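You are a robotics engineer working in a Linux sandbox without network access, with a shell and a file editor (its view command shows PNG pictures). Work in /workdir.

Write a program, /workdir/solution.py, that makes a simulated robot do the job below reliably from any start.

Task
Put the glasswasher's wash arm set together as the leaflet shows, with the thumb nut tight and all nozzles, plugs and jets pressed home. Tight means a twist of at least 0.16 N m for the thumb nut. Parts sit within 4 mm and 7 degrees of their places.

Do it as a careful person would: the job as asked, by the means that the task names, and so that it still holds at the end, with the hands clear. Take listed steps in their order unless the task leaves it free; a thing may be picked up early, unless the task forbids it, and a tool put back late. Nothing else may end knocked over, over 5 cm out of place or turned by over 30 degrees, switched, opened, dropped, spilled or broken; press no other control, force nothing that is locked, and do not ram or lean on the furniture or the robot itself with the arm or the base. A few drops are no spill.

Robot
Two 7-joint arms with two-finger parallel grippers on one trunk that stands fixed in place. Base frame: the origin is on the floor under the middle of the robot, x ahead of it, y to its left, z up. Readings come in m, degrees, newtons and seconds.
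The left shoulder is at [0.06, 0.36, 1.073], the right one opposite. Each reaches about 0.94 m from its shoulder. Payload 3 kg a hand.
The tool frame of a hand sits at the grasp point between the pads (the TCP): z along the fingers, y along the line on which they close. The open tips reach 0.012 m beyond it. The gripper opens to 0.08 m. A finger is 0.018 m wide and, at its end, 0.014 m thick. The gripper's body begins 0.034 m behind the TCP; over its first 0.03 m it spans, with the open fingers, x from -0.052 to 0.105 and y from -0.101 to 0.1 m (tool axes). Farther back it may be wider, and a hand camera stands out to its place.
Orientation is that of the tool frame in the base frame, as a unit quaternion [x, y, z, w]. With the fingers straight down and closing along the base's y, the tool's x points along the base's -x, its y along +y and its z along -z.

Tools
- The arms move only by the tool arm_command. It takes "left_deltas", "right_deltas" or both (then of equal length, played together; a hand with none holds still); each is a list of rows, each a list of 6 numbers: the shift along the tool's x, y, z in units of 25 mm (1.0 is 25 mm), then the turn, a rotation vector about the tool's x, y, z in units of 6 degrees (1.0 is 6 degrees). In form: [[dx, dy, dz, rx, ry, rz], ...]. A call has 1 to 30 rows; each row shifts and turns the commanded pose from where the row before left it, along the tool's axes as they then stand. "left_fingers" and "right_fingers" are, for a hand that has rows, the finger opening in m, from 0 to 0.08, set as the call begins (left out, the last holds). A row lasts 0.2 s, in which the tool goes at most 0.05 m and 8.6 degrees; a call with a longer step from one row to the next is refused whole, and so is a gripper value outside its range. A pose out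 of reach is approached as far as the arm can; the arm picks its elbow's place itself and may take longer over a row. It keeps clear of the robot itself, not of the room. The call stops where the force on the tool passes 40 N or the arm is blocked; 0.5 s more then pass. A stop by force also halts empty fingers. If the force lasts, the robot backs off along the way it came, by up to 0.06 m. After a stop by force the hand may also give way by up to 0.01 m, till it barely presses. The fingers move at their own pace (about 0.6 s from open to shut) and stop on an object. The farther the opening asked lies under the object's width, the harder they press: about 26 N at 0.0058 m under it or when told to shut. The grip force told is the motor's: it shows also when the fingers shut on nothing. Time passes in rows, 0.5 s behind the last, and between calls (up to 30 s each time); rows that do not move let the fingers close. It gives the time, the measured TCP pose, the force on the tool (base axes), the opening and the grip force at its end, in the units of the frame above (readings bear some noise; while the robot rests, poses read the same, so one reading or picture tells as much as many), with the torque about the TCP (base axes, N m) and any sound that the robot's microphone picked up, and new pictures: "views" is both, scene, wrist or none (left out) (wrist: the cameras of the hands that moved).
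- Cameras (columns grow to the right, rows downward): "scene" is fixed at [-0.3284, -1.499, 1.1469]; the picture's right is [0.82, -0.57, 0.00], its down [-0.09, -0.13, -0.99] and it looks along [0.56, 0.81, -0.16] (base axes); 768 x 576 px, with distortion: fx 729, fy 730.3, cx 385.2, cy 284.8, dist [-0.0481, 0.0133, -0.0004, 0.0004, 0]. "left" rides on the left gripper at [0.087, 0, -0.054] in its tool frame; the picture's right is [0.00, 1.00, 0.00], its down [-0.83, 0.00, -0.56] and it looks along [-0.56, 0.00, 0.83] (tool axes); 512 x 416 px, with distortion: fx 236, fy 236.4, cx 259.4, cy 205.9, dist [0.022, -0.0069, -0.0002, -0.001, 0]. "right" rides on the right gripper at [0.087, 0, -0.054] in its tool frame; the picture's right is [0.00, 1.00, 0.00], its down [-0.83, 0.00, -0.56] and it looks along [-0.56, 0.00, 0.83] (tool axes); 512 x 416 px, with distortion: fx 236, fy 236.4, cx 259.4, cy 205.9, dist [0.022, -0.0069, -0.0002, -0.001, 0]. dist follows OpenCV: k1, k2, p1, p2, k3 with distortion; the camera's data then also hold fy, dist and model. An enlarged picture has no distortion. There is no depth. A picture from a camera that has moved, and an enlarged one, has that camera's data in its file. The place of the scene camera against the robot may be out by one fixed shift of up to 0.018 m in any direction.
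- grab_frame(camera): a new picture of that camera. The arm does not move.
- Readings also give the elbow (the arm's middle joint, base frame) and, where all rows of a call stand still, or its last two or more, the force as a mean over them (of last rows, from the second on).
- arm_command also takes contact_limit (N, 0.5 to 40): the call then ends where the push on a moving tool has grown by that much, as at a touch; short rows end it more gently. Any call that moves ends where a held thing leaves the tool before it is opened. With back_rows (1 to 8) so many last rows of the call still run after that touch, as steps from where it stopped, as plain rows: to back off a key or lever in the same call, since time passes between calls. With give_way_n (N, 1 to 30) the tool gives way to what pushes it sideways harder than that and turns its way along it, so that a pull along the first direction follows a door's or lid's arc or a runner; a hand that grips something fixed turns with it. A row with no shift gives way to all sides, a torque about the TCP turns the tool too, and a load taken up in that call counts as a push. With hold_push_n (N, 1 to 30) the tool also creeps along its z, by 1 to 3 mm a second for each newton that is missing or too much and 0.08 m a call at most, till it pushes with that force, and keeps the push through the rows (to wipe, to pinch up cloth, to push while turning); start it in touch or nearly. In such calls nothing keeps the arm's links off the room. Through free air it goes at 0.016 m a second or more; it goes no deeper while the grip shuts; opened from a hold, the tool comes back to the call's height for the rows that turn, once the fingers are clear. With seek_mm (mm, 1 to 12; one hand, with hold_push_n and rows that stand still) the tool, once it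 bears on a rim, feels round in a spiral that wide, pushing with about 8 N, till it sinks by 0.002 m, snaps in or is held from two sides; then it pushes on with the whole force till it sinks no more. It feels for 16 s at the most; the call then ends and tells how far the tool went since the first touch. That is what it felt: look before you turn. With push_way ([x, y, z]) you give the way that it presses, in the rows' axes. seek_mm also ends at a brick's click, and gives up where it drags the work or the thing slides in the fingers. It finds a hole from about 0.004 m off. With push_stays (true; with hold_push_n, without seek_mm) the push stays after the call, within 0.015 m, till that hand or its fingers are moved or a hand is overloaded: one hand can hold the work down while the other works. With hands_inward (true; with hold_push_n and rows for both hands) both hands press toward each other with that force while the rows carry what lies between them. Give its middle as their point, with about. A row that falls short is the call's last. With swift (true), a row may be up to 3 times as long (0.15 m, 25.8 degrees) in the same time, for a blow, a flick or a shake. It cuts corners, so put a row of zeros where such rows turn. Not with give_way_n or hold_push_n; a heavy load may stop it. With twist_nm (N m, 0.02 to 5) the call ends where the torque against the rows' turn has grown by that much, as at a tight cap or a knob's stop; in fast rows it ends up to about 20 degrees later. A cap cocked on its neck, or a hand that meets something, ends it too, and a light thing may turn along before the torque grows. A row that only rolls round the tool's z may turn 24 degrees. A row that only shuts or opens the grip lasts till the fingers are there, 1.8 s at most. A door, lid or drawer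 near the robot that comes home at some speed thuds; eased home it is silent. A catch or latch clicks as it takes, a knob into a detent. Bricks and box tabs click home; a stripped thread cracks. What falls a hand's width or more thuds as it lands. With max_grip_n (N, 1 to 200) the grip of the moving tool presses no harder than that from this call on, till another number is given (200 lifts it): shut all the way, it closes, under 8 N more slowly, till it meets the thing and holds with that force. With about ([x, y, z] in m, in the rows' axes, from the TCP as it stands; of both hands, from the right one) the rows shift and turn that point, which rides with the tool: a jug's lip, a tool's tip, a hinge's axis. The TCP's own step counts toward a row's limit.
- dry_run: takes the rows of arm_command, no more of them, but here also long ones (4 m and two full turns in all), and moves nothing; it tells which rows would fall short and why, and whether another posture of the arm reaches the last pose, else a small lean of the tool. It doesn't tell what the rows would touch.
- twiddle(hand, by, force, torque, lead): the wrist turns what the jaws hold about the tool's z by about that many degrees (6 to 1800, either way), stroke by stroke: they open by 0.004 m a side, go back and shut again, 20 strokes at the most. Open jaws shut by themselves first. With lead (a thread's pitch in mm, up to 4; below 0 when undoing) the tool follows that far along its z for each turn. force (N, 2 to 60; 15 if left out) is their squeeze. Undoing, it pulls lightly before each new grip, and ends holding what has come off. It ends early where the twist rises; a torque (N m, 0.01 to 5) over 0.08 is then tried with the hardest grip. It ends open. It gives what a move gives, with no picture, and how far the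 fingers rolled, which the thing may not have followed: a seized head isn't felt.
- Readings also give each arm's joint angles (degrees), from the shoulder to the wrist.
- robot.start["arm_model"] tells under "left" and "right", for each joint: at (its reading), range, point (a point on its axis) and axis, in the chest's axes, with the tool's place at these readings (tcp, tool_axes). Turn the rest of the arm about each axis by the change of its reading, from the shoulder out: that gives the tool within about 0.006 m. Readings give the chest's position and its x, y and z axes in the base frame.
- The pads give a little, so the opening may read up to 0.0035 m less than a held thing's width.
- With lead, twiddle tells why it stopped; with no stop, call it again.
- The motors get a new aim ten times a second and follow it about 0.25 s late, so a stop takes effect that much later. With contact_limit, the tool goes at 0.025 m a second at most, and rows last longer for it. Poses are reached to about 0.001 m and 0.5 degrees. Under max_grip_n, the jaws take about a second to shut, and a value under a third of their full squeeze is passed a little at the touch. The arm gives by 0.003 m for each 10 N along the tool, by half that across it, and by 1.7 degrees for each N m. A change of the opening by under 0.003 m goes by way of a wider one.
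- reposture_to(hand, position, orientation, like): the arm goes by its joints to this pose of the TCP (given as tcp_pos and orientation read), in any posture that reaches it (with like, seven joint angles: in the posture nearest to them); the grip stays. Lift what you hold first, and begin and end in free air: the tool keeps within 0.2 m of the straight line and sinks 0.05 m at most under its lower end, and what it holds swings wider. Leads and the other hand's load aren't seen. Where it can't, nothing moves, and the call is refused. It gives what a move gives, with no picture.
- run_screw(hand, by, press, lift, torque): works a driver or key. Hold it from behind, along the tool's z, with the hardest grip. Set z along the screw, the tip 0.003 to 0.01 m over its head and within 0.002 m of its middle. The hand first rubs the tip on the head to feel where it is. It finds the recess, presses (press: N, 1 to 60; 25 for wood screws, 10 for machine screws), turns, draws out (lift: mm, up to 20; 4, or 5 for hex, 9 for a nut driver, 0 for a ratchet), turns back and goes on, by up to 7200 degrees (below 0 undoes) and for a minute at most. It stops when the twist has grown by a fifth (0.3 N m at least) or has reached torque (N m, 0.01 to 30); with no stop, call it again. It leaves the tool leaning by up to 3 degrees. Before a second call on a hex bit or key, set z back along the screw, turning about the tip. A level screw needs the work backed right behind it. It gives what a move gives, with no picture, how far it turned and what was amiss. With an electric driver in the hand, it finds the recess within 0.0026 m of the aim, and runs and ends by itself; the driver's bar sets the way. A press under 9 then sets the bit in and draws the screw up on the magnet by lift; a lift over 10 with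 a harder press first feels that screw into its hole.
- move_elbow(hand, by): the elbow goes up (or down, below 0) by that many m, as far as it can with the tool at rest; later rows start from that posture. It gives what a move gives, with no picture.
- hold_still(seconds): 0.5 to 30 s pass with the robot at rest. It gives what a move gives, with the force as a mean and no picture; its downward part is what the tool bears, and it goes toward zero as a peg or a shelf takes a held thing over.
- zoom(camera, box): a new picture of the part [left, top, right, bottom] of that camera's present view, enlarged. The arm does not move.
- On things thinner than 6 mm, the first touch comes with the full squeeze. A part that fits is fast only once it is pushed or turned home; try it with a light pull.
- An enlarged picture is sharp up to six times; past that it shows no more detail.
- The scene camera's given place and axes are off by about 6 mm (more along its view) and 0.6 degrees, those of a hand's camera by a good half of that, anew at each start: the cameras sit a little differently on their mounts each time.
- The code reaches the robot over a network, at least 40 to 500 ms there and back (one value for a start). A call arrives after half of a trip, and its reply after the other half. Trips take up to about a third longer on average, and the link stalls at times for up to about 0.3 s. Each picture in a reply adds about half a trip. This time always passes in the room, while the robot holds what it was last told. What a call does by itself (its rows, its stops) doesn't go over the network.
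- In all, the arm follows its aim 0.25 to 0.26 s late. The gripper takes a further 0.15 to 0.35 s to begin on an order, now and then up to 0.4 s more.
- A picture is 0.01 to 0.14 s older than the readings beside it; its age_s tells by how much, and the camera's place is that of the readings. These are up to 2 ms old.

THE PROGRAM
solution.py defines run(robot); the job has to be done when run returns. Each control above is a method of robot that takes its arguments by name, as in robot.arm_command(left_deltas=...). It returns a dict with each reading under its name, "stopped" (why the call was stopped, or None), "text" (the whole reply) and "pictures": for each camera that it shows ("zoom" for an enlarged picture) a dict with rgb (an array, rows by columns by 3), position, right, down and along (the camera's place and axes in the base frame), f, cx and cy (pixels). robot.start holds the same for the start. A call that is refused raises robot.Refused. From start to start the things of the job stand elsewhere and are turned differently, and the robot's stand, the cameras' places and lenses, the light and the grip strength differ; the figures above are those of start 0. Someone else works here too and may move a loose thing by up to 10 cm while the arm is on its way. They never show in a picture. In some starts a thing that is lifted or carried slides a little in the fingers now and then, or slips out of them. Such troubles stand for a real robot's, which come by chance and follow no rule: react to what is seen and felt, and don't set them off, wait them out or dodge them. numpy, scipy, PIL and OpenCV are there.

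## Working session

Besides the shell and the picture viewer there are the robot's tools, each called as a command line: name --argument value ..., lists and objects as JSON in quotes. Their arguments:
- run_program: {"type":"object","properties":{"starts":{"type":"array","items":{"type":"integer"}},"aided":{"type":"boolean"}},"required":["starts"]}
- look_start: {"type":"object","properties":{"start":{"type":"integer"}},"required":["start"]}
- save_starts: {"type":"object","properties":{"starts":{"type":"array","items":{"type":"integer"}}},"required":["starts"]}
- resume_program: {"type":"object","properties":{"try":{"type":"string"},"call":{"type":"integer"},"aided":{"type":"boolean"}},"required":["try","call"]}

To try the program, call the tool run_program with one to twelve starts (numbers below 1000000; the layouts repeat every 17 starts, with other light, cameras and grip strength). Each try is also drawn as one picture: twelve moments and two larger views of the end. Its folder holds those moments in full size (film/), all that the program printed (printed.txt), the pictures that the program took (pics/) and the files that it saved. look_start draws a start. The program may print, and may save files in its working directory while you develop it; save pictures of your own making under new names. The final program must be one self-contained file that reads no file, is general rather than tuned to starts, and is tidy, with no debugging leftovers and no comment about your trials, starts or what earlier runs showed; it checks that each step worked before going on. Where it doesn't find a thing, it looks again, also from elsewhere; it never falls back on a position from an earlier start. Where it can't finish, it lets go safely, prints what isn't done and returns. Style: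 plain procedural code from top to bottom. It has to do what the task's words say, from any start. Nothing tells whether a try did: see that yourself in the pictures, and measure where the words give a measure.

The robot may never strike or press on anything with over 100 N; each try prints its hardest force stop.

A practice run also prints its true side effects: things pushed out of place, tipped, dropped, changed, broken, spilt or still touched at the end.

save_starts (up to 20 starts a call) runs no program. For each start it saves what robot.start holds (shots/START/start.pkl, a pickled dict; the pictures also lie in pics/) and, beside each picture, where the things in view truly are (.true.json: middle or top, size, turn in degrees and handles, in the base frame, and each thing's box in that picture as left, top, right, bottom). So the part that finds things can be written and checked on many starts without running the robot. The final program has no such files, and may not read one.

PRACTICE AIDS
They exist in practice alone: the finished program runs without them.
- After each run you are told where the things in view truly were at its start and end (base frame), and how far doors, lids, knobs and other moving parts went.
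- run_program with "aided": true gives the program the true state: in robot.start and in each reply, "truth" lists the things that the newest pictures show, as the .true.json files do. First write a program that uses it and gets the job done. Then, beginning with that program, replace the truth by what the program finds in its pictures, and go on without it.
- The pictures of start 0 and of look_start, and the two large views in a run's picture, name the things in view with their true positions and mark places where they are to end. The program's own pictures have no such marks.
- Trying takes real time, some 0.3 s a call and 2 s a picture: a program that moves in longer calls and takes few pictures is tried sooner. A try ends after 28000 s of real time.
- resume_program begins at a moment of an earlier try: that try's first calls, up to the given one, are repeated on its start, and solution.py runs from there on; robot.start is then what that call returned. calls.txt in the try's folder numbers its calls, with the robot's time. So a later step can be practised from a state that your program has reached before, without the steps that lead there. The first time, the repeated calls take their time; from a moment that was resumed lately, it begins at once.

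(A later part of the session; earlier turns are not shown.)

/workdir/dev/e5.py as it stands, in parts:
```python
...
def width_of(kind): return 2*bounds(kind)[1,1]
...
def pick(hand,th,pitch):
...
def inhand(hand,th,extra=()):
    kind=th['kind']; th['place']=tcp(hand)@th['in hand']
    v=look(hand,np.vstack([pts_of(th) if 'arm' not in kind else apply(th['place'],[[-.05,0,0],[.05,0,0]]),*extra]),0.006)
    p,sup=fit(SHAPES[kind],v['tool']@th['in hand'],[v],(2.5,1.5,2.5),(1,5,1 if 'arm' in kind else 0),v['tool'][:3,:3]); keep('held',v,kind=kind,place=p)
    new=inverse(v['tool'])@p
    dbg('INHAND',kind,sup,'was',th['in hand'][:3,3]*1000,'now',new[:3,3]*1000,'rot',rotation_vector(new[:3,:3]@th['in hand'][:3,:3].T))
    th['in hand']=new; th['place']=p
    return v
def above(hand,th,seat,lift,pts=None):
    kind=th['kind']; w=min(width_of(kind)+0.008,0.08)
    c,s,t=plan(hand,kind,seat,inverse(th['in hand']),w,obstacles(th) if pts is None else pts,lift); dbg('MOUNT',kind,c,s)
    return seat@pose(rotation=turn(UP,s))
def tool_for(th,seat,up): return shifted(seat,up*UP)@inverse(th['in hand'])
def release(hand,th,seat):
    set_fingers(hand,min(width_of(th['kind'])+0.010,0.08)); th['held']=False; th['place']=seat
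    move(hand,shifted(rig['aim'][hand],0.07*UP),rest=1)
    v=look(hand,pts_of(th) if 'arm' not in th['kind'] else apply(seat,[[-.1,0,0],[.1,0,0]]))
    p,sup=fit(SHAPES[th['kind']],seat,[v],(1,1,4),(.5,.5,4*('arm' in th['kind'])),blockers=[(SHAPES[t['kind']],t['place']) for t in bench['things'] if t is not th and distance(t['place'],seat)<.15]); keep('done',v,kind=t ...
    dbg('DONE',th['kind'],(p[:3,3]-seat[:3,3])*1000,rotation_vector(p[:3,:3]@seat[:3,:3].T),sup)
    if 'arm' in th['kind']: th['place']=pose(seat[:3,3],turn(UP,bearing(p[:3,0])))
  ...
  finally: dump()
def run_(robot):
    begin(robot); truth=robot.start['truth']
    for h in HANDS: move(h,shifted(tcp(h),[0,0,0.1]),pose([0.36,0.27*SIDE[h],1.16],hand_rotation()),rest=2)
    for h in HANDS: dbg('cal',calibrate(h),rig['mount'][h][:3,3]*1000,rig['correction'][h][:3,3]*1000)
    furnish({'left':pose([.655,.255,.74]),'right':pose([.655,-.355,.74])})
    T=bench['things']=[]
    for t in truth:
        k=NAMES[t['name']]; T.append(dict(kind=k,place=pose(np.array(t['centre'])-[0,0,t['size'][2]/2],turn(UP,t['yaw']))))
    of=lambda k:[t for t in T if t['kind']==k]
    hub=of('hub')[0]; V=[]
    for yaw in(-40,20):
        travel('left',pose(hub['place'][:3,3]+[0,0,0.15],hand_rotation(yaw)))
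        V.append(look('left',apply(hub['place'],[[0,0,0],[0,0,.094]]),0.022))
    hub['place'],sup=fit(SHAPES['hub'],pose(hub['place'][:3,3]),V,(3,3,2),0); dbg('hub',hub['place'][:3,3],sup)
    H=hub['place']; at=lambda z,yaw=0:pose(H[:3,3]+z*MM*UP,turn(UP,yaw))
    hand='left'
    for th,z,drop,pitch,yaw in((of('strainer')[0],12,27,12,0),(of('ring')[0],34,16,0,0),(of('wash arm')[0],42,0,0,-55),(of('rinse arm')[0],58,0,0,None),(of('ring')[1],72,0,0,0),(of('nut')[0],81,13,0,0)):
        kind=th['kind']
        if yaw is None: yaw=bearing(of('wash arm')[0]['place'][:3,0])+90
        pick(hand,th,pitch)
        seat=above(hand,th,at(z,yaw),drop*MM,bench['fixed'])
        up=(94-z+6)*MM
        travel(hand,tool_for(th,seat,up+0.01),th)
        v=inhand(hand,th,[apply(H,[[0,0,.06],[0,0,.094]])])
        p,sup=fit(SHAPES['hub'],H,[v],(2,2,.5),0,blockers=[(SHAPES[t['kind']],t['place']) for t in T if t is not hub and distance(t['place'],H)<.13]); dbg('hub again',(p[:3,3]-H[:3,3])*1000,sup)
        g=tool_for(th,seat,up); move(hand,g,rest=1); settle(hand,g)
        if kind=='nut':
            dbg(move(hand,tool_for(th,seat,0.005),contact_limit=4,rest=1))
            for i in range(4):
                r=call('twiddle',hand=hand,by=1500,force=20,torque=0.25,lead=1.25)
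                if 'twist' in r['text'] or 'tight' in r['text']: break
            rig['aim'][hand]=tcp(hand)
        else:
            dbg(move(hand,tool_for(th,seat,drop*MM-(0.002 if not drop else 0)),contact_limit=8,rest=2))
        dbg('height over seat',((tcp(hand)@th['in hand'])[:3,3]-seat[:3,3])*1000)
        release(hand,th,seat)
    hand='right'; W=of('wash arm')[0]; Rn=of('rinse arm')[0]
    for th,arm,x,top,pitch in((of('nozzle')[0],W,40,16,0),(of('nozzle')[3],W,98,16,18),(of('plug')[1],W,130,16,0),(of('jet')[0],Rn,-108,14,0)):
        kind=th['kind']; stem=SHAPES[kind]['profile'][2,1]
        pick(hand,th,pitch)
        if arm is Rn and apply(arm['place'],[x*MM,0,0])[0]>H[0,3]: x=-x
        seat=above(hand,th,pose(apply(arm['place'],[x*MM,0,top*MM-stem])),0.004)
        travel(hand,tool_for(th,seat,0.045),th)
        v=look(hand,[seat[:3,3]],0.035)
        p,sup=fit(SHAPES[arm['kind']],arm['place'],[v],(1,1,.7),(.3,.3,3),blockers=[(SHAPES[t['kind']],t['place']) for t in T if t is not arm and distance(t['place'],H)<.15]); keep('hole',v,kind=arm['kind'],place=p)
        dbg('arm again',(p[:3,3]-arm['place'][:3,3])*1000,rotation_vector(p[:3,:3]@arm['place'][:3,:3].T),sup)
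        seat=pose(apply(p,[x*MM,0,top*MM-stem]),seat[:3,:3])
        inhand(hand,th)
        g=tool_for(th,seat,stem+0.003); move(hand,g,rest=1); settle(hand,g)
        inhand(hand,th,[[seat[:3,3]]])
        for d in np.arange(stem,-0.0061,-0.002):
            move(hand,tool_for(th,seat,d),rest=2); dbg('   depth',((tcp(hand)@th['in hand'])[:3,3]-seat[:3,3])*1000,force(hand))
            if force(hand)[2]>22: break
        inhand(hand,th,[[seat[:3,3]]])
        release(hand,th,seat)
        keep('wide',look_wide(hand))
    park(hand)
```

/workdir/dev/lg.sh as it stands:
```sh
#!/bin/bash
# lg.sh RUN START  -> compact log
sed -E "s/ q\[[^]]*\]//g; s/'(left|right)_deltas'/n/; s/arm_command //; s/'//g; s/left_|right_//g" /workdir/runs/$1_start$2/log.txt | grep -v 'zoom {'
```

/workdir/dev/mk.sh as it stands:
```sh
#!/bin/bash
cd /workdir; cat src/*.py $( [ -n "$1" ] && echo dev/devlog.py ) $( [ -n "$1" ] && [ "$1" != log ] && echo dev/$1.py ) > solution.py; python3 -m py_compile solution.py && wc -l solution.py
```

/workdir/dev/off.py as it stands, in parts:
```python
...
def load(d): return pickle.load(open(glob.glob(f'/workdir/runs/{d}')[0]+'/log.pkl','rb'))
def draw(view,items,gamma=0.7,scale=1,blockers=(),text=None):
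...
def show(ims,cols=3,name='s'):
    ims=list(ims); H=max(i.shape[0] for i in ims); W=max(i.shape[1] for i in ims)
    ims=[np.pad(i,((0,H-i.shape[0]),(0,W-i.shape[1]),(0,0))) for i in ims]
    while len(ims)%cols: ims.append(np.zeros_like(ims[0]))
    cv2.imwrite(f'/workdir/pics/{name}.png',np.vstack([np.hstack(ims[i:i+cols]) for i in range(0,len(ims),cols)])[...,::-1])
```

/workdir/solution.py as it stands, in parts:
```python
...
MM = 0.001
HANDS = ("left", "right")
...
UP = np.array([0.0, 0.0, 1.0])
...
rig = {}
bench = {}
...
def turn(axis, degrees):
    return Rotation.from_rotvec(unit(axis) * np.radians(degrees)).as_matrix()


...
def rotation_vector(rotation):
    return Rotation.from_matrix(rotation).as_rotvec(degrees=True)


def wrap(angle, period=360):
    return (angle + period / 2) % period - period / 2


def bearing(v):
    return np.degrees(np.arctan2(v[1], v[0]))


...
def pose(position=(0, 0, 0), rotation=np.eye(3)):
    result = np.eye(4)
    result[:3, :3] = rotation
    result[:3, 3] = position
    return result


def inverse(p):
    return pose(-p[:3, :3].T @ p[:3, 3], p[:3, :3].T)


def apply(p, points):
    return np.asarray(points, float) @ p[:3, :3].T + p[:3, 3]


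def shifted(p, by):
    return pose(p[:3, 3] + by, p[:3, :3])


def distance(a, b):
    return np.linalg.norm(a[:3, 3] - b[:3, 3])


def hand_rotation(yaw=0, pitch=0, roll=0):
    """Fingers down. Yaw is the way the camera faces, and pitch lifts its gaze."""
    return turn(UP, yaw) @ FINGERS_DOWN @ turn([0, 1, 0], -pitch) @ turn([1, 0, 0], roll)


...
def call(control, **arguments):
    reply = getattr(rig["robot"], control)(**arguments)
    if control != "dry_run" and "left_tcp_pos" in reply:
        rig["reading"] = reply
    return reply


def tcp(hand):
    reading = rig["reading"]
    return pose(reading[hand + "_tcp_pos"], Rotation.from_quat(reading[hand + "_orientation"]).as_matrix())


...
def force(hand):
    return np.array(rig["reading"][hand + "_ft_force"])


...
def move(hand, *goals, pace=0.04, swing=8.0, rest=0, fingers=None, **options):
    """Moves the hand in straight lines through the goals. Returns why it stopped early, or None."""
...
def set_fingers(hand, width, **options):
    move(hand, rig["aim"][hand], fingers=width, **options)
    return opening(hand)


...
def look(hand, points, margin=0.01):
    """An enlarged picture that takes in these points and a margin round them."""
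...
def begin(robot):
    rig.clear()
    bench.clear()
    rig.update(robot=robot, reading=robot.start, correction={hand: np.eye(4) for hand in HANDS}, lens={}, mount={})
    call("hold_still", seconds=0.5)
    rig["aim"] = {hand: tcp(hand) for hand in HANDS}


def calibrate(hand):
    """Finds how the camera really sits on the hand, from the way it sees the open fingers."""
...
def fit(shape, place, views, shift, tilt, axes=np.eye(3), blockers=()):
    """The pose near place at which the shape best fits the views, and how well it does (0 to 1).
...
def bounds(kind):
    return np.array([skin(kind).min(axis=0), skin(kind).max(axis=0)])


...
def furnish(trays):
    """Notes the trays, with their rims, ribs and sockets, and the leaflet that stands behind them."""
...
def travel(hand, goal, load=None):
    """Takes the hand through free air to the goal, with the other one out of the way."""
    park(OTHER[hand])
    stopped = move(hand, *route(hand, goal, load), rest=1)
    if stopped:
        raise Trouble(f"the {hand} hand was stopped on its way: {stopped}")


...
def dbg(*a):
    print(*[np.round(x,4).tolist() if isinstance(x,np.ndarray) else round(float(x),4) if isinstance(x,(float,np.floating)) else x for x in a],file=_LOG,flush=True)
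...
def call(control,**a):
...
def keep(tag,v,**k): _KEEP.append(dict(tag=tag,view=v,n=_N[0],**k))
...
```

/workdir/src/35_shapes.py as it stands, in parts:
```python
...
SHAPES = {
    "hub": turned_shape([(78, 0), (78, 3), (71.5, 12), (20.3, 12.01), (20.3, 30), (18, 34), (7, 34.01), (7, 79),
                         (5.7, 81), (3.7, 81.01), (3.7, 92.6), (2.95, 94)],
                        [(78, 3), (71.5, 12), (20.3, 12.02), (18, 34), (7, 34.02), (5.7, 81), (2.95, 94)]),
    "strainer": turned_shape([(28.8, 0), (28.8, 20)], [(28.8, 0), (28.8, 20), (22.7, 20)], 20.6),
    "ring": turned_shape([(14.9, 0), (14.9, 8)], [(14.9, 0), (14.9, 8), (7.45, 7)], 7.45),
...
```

View /workdir/runs/007_start0/film.png

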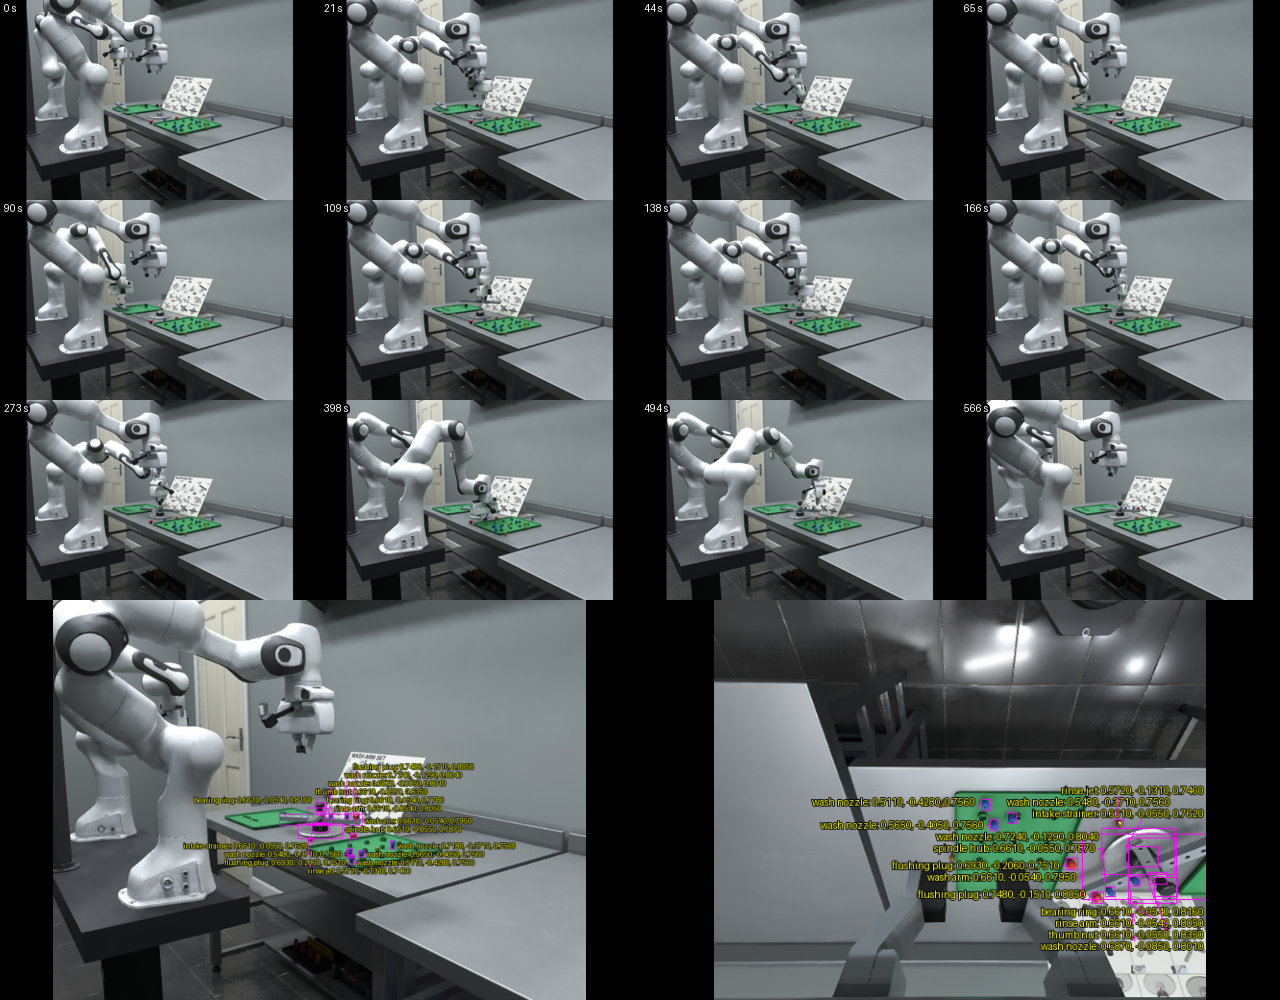

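```bash
cd /workdir && dev/lg.sh 007 0 | sed -n 141,400p | grep -v -E '^  #[0-9]+ t=[0-9.]+ \{n: [0-9]+\} .*g[0-9.]+ $' | cut -c1-700
```

```text
  #114 t=188.4 {n: 2, contact_limit: 5} | l p[0.7563, 0.2896, 0.7728] F[1.0, 0.5, 0.4] T[0.01, -0.01, -0.03] w0.0491 g0.0 
err [-0.9764, 1.1183, 0.1946]
  #115 t=190.4 {n: 1, max_grip_n: 40, fingers: 0.0} | l p[0.7562, 0.2896, 0.7728] F[0.3, 0.1, -0.5] T[-0.02, 0.01, 0.02] w0.0328 g25.8 
INHAND nut 0.5371 was [0.6436, -1.1775, 28.8092] now [1.7668, -0.0152, 27.7584] rot [0.1271, 0.2992, 0.0003]
MOUNT nut 0.0133 150
INHAND nut 0.5893 was [1.7668, -0.0152, 27.7584] now [1.9975, -0.0374, 27.4766] rot [0.0709, -0.114, 0.0]
hub again [-0.4391, 0.2996, -0.0088] 0.7644
  #125 t=205.3 {n: 2, contact_limit: 4} | l p[0.6638, -0.0557, 0.8607] F[-0.1, -0.6, 0.6] T[-0.02, 0.03, -0.04] w0.0328 g26.4 stopped in row 2 (left hand): the force on the tool changed by as much as was asked; the commanded pose now lies on the rows line, as far along as the tool got stopped in row 2 (left hand): the force on the tool changed by as much as was asked; the commanded pose now lies on the rows line, as far along as the tool got
stopped in row 2 (left hand): the force on the tool changed by as much as was asked; the commanded pose now lies on the rows line, as far along as the tool got
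  #126 t=272.9 twiddle {hand: left, by: 1500, force: 20, torque: 0.25, lead: 1.25} | l p[0.6613, -0.0551, 0.8584] F[0.5, -0.3, -0.9] T[-0.01, 0.02, 0.0] w0.0504 g0.2  fingers rolled: 1130.0 strokes: 7
  #127 t=337.8 twiddle {hand: left, by: 1500, force: 20, torque: 0.25, lead: 1.25} | l p[0.6611, -0.0546, 0.8566] F[0.7, 0.2, 0.1] T[0.0, 0.03, -0.03] w0.0504 g0.0  fingers rolled: 900.0 strokes: 6
  #128 t=377.6 twiddle {hand: left, by: 1500, force: 20, torque: 0.25, lead: 1.25} | l p[0.6612, -0.0545, 0.8553] F[-0.4, 0.4, 0.6] T[-0.01, -0.03, -0.02] w0.0504 g0.1 the twist at the wrist rose to the torque asked for fingers rolled: 323.0 strokes: 4 stopped: the twist at the wrist rose to the torque asked for
height over seat [2.2721, -0.5202, 5.3851]
  #129 t=379.1 {n: 1, fingers: 0.043} | l p[0.6613, -0.0545, 0.8553] F[-0.3, 0.1, -0.1] T[-0.02, -0.03, 0.04] w0.0436 g0.0 
DONE nut [-0.3127, -0.7516, 0.3473] [0.0154, -0.0495, 0.0] 0.4416
PICK nozzle 0.25 135
  #132 t=383.1 {n: 1, fingers: 0.0309} | r p[0.3285, -0.4711, 1.0687] F[-0.5, 0.4, -0.1] T[-0.04, -0.01, -0.02] w0.0304 g0.1 
fit [0.6005, -0.1947, 0.7396] 0.8601
  #137 t=396.6 {n: 2, contact_limit: 5} | r p[0.5991, -0.1959, 0.7635] F[0.6, -0.2, -0.5] T[0.01, 0.02, 0.01] w0.0304 g0.0 
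err [1.2058, 1.4297, 1.5764]
  #138 t=398.1 {n: 1, max_grip_n: 40, fingers: 0.0} | r p[0.5991, -0.1959, 0.7636] F[-0.1, -0.1, -0.8] T[0.02, 0.02, 0.0] w0.014 g26.1 
INHAND nozzle 0.9077 was [-1.0998, -1.467, 24.0264] now [-0.4836, 0.0348, 23.0792] rot [0.1602, 0.5348, 0.0]
MOUNT nozzle 2.5343 345
arm again [1.1108, 0.632, -0.3952] [-0.0107, 0.0261, 0.2011] 0.7822
INHAND nozzle 0.8713 was [-0.4836, 0.0348, 23.0792] now [-0.2916, -0.0039, 22.9466] rot [0.0692, -0.0102, 0.0]
INHAND nozzle 0.8765 was [-0.2916, -0.0039, 22.9466] now [-0.1476, 0.0211, 22.9296] rot [-0.0648, 0.1742, -0.0]
   depth [-0.0103, 0.1408, 10.7039] [0.4, 0.6, 0.5]
   depth [-0.7103, 0.5408, 8.8039] [-0.4, -1.0, -0.5]
   depth [-0.3103, 0.1408, 7.1039] [0.1, 0.0, -0.2]
   depth [-0.1103, 0.2408, 5.8039] [0.2, -0.2, 1.8]
   depth [0.0294, 0.2181, 3.7028] [-0.4, -0.4, 2.9]
   depth [0.5294, 0.8181, 2.4028] [-0.7, 0.0, 5.8]
   depth [1.3522, 1.3578, 1.703] [-0.6, -0.2, 6.6]
   depth [0.992, 1.2351, -0.198] [0.0, 0.0, 5.8]
  #158 t=425.1 {n: 3} | r p[0.6866, -0.0861, 0.8098] F[1.6, -0.9, 6.9] T[0.01, 0.04, -0.03] w0.014 g26.3  heard: snap
   depth [0.975, 1.1976, -2.1966] [1.6, -0.9, 6.9]
INHAND nozzle 0.7563 was [-0.1476, 0.0211, 22.9296] now [-0.2148, 0.0629, 22.8893] rot [-0.0821, -0.19, 0.0001]
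  #160 t=428.2 {n: 1, fingers: 0.0249} | r p[0.6866, -0.086, 0.8105] F[0.2, -0.5, -0.5] T[-0.01, -0.01, 0.05] w0.0247 g0.0 
DONE nozzle [-0.1567, 0.0889, 1.9425] [0.004, -0.0082, -0.0] 0.3773
  #163 grab_frame {camera: right}
PICK nozzle 0.3985 285
  #164 t=432.6 {n: 1, fingers: 0.0309} | r p[0.6844, -0.0867, 0.8771] F[-0.2, 0.6, 0.6] T[0.01, 0.01, 0.01] w0.0308 g0.0 
fit [0.8755, -0.3557, 0.7397] 0.8963
  #168 t=440.1 {n: 2, contact_limit: 5} | r p[0.8742, -0.3558, 0.7672] F[0.9, -0.1, 0.9] T[0.0, -0.04, 0.01] w0.0308 g0.1 
err [0.3063, 0.4372, 0.1311]
  #169 t=441.6 {n: 1, max_grip_n: 40, fingers: 0.0} | r p[0.8742, -0.3557, 0.7672] F[0.1, 0.3, -0.3] T[0.02, -0.01, 0.01] w0.0141 g26.3 
INHAND nozzle 0.7259 was [7.3216, -0.6262, 26.5032] now [7.6052, 0.1145, 25.5282] rot [-0.2254, 0.539, -0.0003]
MOUNT nozzle 1.1058 75
arm again [-0.9482, 0.697, -0.7676] [0.1374, 0.0699, 3.9796] 0.9861
INHAND nozzle 0.7403 was [7.6052, 0.1145, 25.5282] now [7.8916, 0.1004, 25.3235] rot [-0.0433, 0.1748, -0.0]
INHAND nozzle 0.8273 was [7.8916, 0.1004, 25.3235] now [8.1755, 0.131, 25.1733] rot [-0.1547, 0.162, -0.0001]
   depth [-0.5239, 0.062, 10.0889] [0.1, -0.2, -0.1]
   depth [-0.0717, -0.138, 7.8895] [1.6, -0.7, 0.8]
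   depth [-0.1717, -0.238, 5.3895] [1.3, -1.1, 0.7]
   depth [0.1283, -0.438, 3.7895] [0.1, -0.6, 1.7]
   depth [0.2805, -0.338, 2.3903] [0.7, -0.3, 2.3]
   depth [-0.6108, -0.8379, 0.7904] [0.5, -1.2, 4.3]
   depth [-0.1108, -0.4379, 0.0904] [-0.4, 1.0, 4.6]
   depth [0.2414, -0.3379, -0.9087] [1.0, -1.1, 6.7]
   depth [0.7413, 0.4145, -1.8082] [-0.1, 0.7, 9.4]
INHAND nozzle 0.555 was [8.1755, 0.131, 25.1733] now [7.1589, -0.0115, 25.4073] rot [0.3579, -2.6753, -0.0018]
  #191 t=472.1 {n: 1, fingers: 0.0249} | r p[0.7217, -0.1304, 0.8138] F[-0.2, 0.3, -0.1] T[-0.02, 0.0, 0.01] w0.0251 g0.0 
DONE nozzle [0.3292, 0.9953, 2.6184] [-0.2206, -0.0313, 0.0] 0.6528
  #194 grab_frame {camera: right}
PICK plug 0.1533 105
  #195 t=476.3 {n: 1, fingers: 0.0379} | r p[0.7211, -0.1325, 0.8788] F[0.3, -0.4, 0.3] T[-0.01, 0.02, -0.01] w0.038 g0.0 
fit [0.4998, -0.1876, 0.7393] 0.8913
  #199 t=483.3 {n: 2, contact_limit: 5} | r p[0.4986, -0.187, 0.7638] F[0.0, 1.4, 0.5] T[-0.02, -0.01, 0.0] w0.038 g0.0 
err [-0.1491, 1.3896, 0.4932]
  #200 t=485.0 {n: 1, max_grip_n: 40, fingers: 0.0} | r p[0.4986, -0.187, 0.7639] F[0.3, 0.2, 0.4] T[0.0, 0.01, 0.01] w0.0209 g26.3 
INHAND plug 0.8599 was [0.2604, -1.3075, 24.6104] now [0.3248, 0.169, 23.8037] rot [0.0144, 0.0886, -0.0001]
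MOUNT plug 1.5263 225
arm again [-0.5357, 0.786, -0.4706] [0.1465, 0.1359, 2.9093] 0.2842
INHAND plug 0.8559 was [0.3248, 0.169, 23.8037] now [-0.0374, 0.3245, 24.1529] rot [-0.0453, 0.1747, -0.0003]
INHAND plug 0.8482 was [-0.0374, 0.3245, 24.1529] now [0.2607, 0.1633, 23.9924] rot [0.0098, 0.0618, -0.0001]
   depth [0.659, -0.1077, 9.9539] [0.0, 0.4, 0.8]
   depth [0.759, -0.5077, 8.0539] [0.5, 0.7, 0.4]
   depth [0.759, -0.4077, 5.9539] [0.2, 0.5, 1.1]
   depth [0.859, -0.1077, 4.1539] [-0.6, 0.4, 1.2]
   depth [0.659, -0.4077, 2.7539] [-0.3, 0.2, 3.0]
   depth [1.059, -0.2077, 2.0539] [-0.3, -0.6, 5.2]
   depth [1.2179, -0.2739, 1.1544] [-0.2, -0.6, 7.3]
   depth [2.2763, 0.5599, 0.6551] [0.6, 0.2, 9.5]
   depth [2.2227, 0.5474, 0.2554] [0.6, 0.2, 10.6]
INHAND plug 0.8627 was [0.2607, 0.1633, 23.9924] now [0.3686, 0.1907, 23.8527] rot [0.0402, -0.0688, 0.0001]
  #222 t=517.7 {n: 1, fingers: 0.0319} | r p[0.7422, -0.1567, 0.814] F[-0.1, -0.2, 0.5] T[0.01, 0.02, 0.01] w0.0318 g0.1 
DONE plug [-0.6726, -0.4417, -4.5456] [0.0366, -0.0273, -0.0] 0.292
  #225 grab_frame {camera: right}
PICK jet 0.0003 225
  #226 t=522.3 {n: 1, fingers: 0.0281} | r p[0.7414, -0.1561, 0.8767] F[-0.3, -0.2, -0.3] T[0.02, -0.03, 0.0] w0.0278 g0.1 
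fit [0.727, -0.4347, 0.7444] 0.7865
  #230 t=529.0 {n: 2, contact_limit: 5} | r p[0.7274, -0.4349, 0.77] F[0.9, -0.5, -0.1] T[0.01, 0.0, -0.02] w0.0278 g0.0 
err [-0.3975, -0.2423, -1.0742]
  #231 t=530.5 {n: 1, max_grip_n: 40, fingers: 0.0} | r p[0.7274, -0.4349, 0.769] F[-0.9, 0.0, -0.2] T[0.0, 0.03, 0.01] w0.0114 g25.7 
INHAND jet 0.8458 was [0.5946, 0.3396, 24.569] now [0.5035, 0.1808, 24.2132] rot [0.008, -0.5149, -0.0001]
MOUNT jet 0.6672 150
arm again [-0.4075, -0.1964, -0.1409] [0.0331, -0.0355, 2.9554] 0.411
INHAND jet 0.8066 was [0.5035, 0.1808, 24.2132] now [0.7954, 0.1175, 23.9818] rot [0.064, -0.1268, 0.0001]
INHAND jet 0.8607 was [0.7954, 0.1175, 23.9818] now [1.2103, 0.1681, 23.7781] rot [-0.0849, 0.2002, 0.0]
   depth [-0.9385, 0.3765, 9.2783] [0.0, 1.0, -0.6]
   depth [-0.9385, 0.4765, 6.6783] [-0.4, 0.1, 0.0]
   depth [-0.7385, 0.3765, 4.7783] [0.1, 0.5, -0.1]
   depth [-0.7385, 0.2765, 3.6783] [0.2, 0.3, 3.0]
   depth [-0.5385, 0.4765, 2.7783] [-0.2, -0.1, 3.8]
   depth [-0.2976, 0.5299, 2.1758] [-0.9, -1.2, 6.8]
   depth [0.5024, 0.6299, 1.6758] [-0.7, -1.4, 10.2]
   depth [0.6967, 0.6425, 0.8715] [-1.4, -0.6, 11.7]
INHAND jet 0.8148 was [1.2103, 0.1681, 23.7781] now [0.6555, 0.0491, 23.7683] rot [0.2127, -0.0566, 0.0001]
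  #252 t=560.0 {n: 1, fingers: 0.0221} | r p[0.5773, -0.1202, 0.8297] F[-0.1, -0.5, 0.8] T[-0.01, 0.01, -0.03] w0.0223 g0.0 
DONE jet [-0.7232, 0.7902, -4.5387] [-0.069, -0.033, 0.0] 0.178
  #255 grab_frame {camera: right}
```

```bash
cd /workdir/dev && cat > kv.py <<'E'
from off import *
# kv.py RUN START tags|all first last cols scale
L=load(f'{sys.argv[1]}_start{sys.argv[2]}'); tags=sys.argv[3].split(','); a,b=int(sys.argv[4]),int(sys.argv[5])
cols=int(sys.argv[6]) if len(sys.argv)>6 else 5; sc=float(sys.argv[7]) if len(sys.argv)>7 else 0.7
ims=[draw(k['view'],[(SHAPES[k['kind']],k['place'])] if 'kind' in k and k.get('place') is not None else [],scale=sc*512/k['view']['rgb'].shape[1],text=f"{k['n']} {k['tag']} {k.get('kind','')} {k.get('note','')}") for k in L['keep'] if (k['tag'] in tags or tags==['all']) and a<=k['n']<=b]
print(len(ims)); show(ims[:30],cols)
E
python3 kv.py 007 0 all 105 300 7 0.55
```

```text
37
```

View /workdir/pics/s.png

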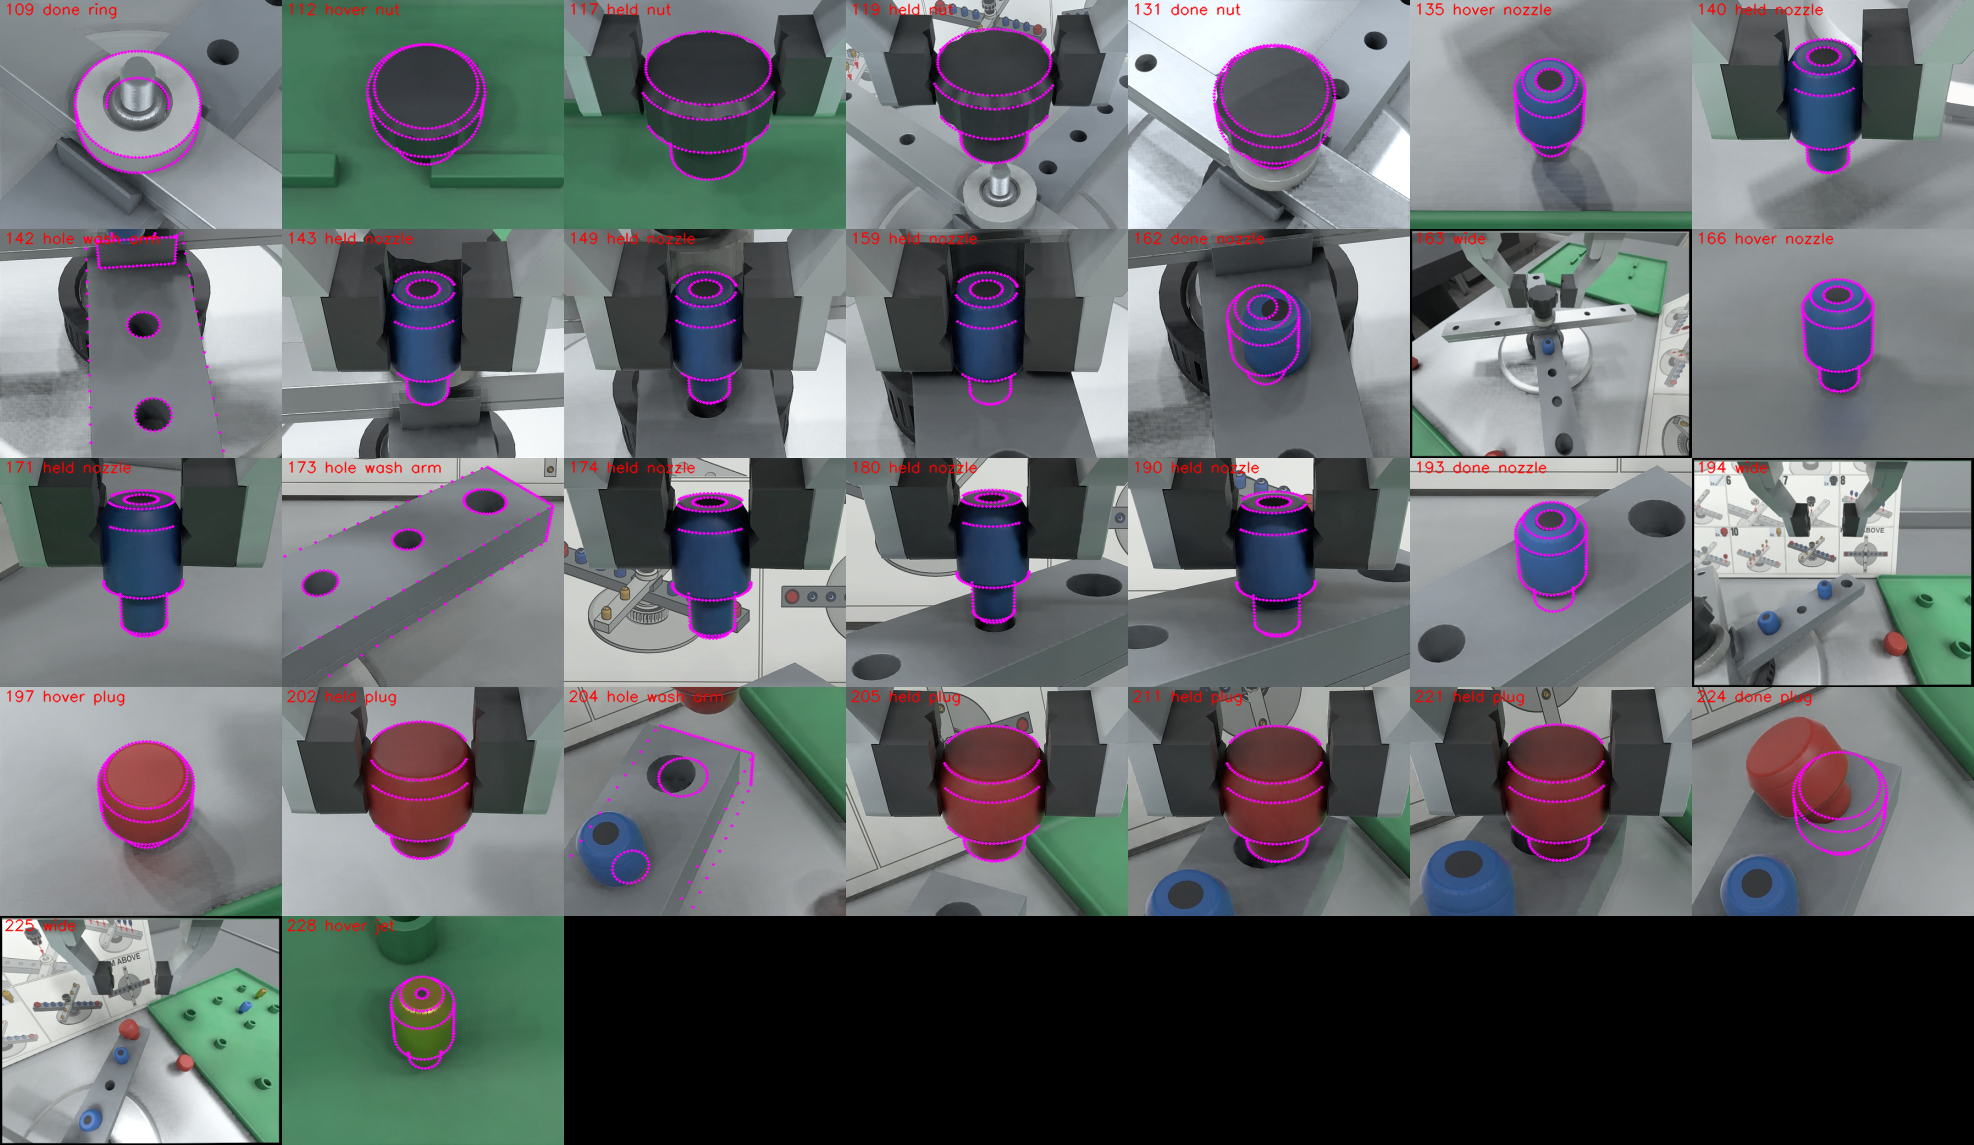

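```bash
cd /workdir
sed -n '125,135p' runs/007_start0/calls.txt | cut -c1-200
python3 - <<'E'
s=open('/workdir/dev/e5.py').read()
s=s[:s.index('def run_(robot):')]+'''def run_(robot):
    begin(robot)
    furnish({'left':pose([.655,.255,.74]),'right':pose([.655,-.355,.74])})
    T=bench['things']=[]
    for k,p,y in [('hub',(661,-55,740),0),('strainer',(661,-55,752),0),('wash arm',(661,-55,782),-55),('rinse arm',(661,-55,798),35),('nut',(661,-55,821),0),('nozzle',(600,-196,740),0),('nozzle',(548,-371,744),0),('nozzle',(565,-405,744),0),('nozzle',(511,-428,744),0),('nozzle',(718,-371,744),0),('plug',(693,-206,740),0),('plug',(499,-188,740),0),('jet',(727,-435,744),0)]:
        T.append(dict(kind=k,place=pose(np.array(p)*MM,turn(UP,y))))
    of=lambda k:[t for t in T if t['kind']==k]; H=T[0]['place']
    for h in HANDS: set_fingers(h,0.08); park(h); calibrate(h)
    move('left',pose([0.62,0.30,0.88],hand_rotation(-80,20)))
    global park
    def park(h): pass
    hand='right'; W=of('wash arm')[0]; Rn=of('rinse arm')[0]
    def watch(note):
        v=look('left',[H[:3,3]+[0,0,.04]],0.13); keep('side',v,note=note)
    def respin(arm,x):
        v=look(hand,[apply(arm['place'],[x*MM,0,.016])],0.045)
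        p,sup=fit(SHAPES[arm['kind']],arm['place'],[v],(.7,.7,.7),(.3,.3,12),blockers=[(SHAPES[t['kind']],t['place']) for t in T if t is not arm and distance(t['place'],H)<.15]); keep('hole',v,kind=arm['kind'],place=p)
        dbg('arm again',(p[:3,3]-arm['place'][:3,3])*1000,rotation_vector(p[:3,:3]@arm['place'][:3,:3].T),sup)
        d=pose(H[:3,3],turn(UP,wrap(bearing(p[:3,0])-bearing(arm['place'][:3,0]))))@inverse(H)
        for t in T:
            if t['place'][2,3]>0.78 and not t.get('held'): t['place']=d@t['place']
        return p
    for th,arm,x,top,mode in((of('nozzle')[0],W,98,16,'press'),(of('plug')[1],W,130,16,'press'),(of('jet')[0],Rn,-108,14,'press'),(of('plug')[0],W,-130,16,'grip'),(of('nozzle')[1],W,-98,16,'grip'),(of('nozzle')[2],W,69,16,'hold')):
        kind=th['kind']; stem=SHAPES[kind]['profile'][2,1]
        pick(hand,th,0)
        seat=above(hand,th,pose(apply(arm['place'],[x*MM,0,top*MM-stem])),0.004)
        travel(hand,tool_for(th,seat,0.045),th)
        p=respin(arm,x)
        seat=pose(apply(p,[x*MM,0,top*MM-stem]),seat[:3,:3])
        for up in(0.022,0.012,0.007,0.003):
            rig['aim'][hand]=tcp(hand); move(hand,tool_for(th,seat,stem+up),rest=1); dbg('   off',((tcp(hand)@th['in hand'])[:3,3]-seat[:3,3])*1000)
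        inhand(hand,th,[[seat[:3,3]]])
        rig['aim'][hand]=tcp(hand); move(hand,tool_for(th,seat,0.003),rest=2); dbg('   off',((tcp(hand)@th['in hand'])[:3,3]-seat[:3,3])*1000,force(hand))
        top_tool=rig['aim'][hand]
        if mode=='press':
            set_fingers(hand,width_of(kind)+0.008)
            top_tool=pose(seat[:3,3]+UP*(bounds(kind)[1,2]+0.012+0.004),top_tool[:3,:3])
            move(hand,shifted(top_tool,0.006*UP)); set_fingers(hand,0); move(hand,top_tool,rest=1)
        watch('before')
        if mode=='hold':
            move(hand,top_tool,rest=8,hold_push_n=14); dbg('   held',(tcp(hand)[:3,3]-top_tool[:3,3])*1000,force(hand))
        else:
          for d in np.arange(0.002,0.04,0.002):
            move(hand,shifted(top_tool,-d*UP),rest=2); snap='snap' in rig['reading']['text']; dbg('   depth',(tcp(hand)[:3,3]-top_tool[:3,3])*1000,force(hand),snap)
            if force(hand)[2]>24 or snap: break
        watch('pressed'); dbg([k for k in rig['reading']])
        move(hand,shifted(top_tool,-0.003*UP),pace=0.004)
        release(hand,th,seat); respin(arm,x)
    set_fingers(hand,0.05); travel(hand,pose([.661,-.055,.849+.03],hand_rotation())); move(hand,pose([.661,-.055,.850],hand_rotation()))
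    call('twiddle',hand=hand,by=90,force=20,torque=0.2,lead=1.25)
    move(hand,shifted(tcp(hand),0.1*UP))
'''
s=s.replace("    global park\n    def park(h): pass\n","    globals()['park']=lambda h:None\n")
open('/workdir/dev/e6.py','w').write(s)
E
dev/mk.sh e6
```

```text
125 205.3 s arm_command
126 272.9 s twiddle
127 337.8 s twiddle
128 377.6 s twiddle
129 379.1 s arm_command
130 380.6 s arm_command
131 381.0 s zoom
132 383.1 s arm_command
133 389.1 s arm_command
134 392.6 s arm_command
135 393.0 s zoom
820 solution.py
```

resume_program --try "007_start0" --call 130

```text
start 0: the program ran to its end; ended at 538 s after 212 calls; force stops 0; side effects: none; picture: runs/008_start0/film.png
truly, at the start (base frame, m): spindle hub middle [0.661, -0.055, 0.787], turned 34.0 degrees; intake strainer middle [0.855, 0.247, 0.75], turned 2.0 degrees; bearing ring middle [0.626, 0.432, 0.744], turned -178.0 degrees; bearing ring middle [0.474, 0.189, 0.744], turned 14.0 degrees; wash arm middle [0.571, 0.384, 0.767], turned -100.0 degrees; rinse arm middle [0.522, -0.036, 0.747], turned -89.0 degrees; thumb nut middle [0.754, 0.288, 0.758], turned 165.0 degrees; wash nozzle middle [0.6, -0.196, 0.752], turned -45.0 degrees; wash nozzle middle [0.548, -0.371, 0.756], turned 87.0 degrees; wash nozzle middle [0.565, -0.405, 0.756], turned -89.0 degrees; wash nozzle middle [0.875, -0.356, 0.752], turned 99.0 degrees; wash nozzle middle [0.511, -0.428, 0.756], turned -43.0 degrees; wash nozzle middle [0.718, -0.371, 0.756], turned -43.0 degrees; flushing plug middle [0.693, -0.206, 0.751], turned -31.0 degrees; flushing plug middle [0.499, -0.188, 0.751], turned -36.0 degrees; rinse jet middle [0.727, -0.435, 0.755], turned 135.0 degrees
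truly, at the end (base frame, m): spindle hub middle [0.661, -0.054, 0.787], turned 34.0 degrees; intake strainer middle [0.662, -0.054, 0.762], turned -1.0 degrees; bearing ring middle [0.662, -0.055, 0.778], turned -163.0 degrees; bearing ring middle [0.661, -0.054, 0.816], turned -3.0 degrees; wash arm middle [0.661, -0.054, 0.795], turned -56.0 degrees; rinse arm middle [0.661, -0.054, 0.805], turned 33.0 degrees; thumb nut middle [0.793, -0.057, 0.755], turned -30.0 degrees; wash nozzle middle [0.715, -0.136, 0.801], turned -137.0 degrees; wash nozzle middle [0.607, 0.028, 0.801], turned -37.0 degrees; wash nozzle middle [0.699, -0.111, 0.801], turned -177.0 degrees; wash nozzle middle [0.875, -0.356, 0.752], turned 99.0 degrees; wash nozzle middle [0.511, -0.428, 0.756], turned -43.0 degrees; wash nozzle middle [0.718, -0.371, 0.756], turned -43.0 degrees; flushing plug middle [0.589, 0.054, 0.8], turned -32.0 degrees; flushing plug middle [0.733, -0.162, 0.8], turned -127.0 degrees; rinse jet middle [0.563, -0.117, 0.746], turned -96.0 degrees
```

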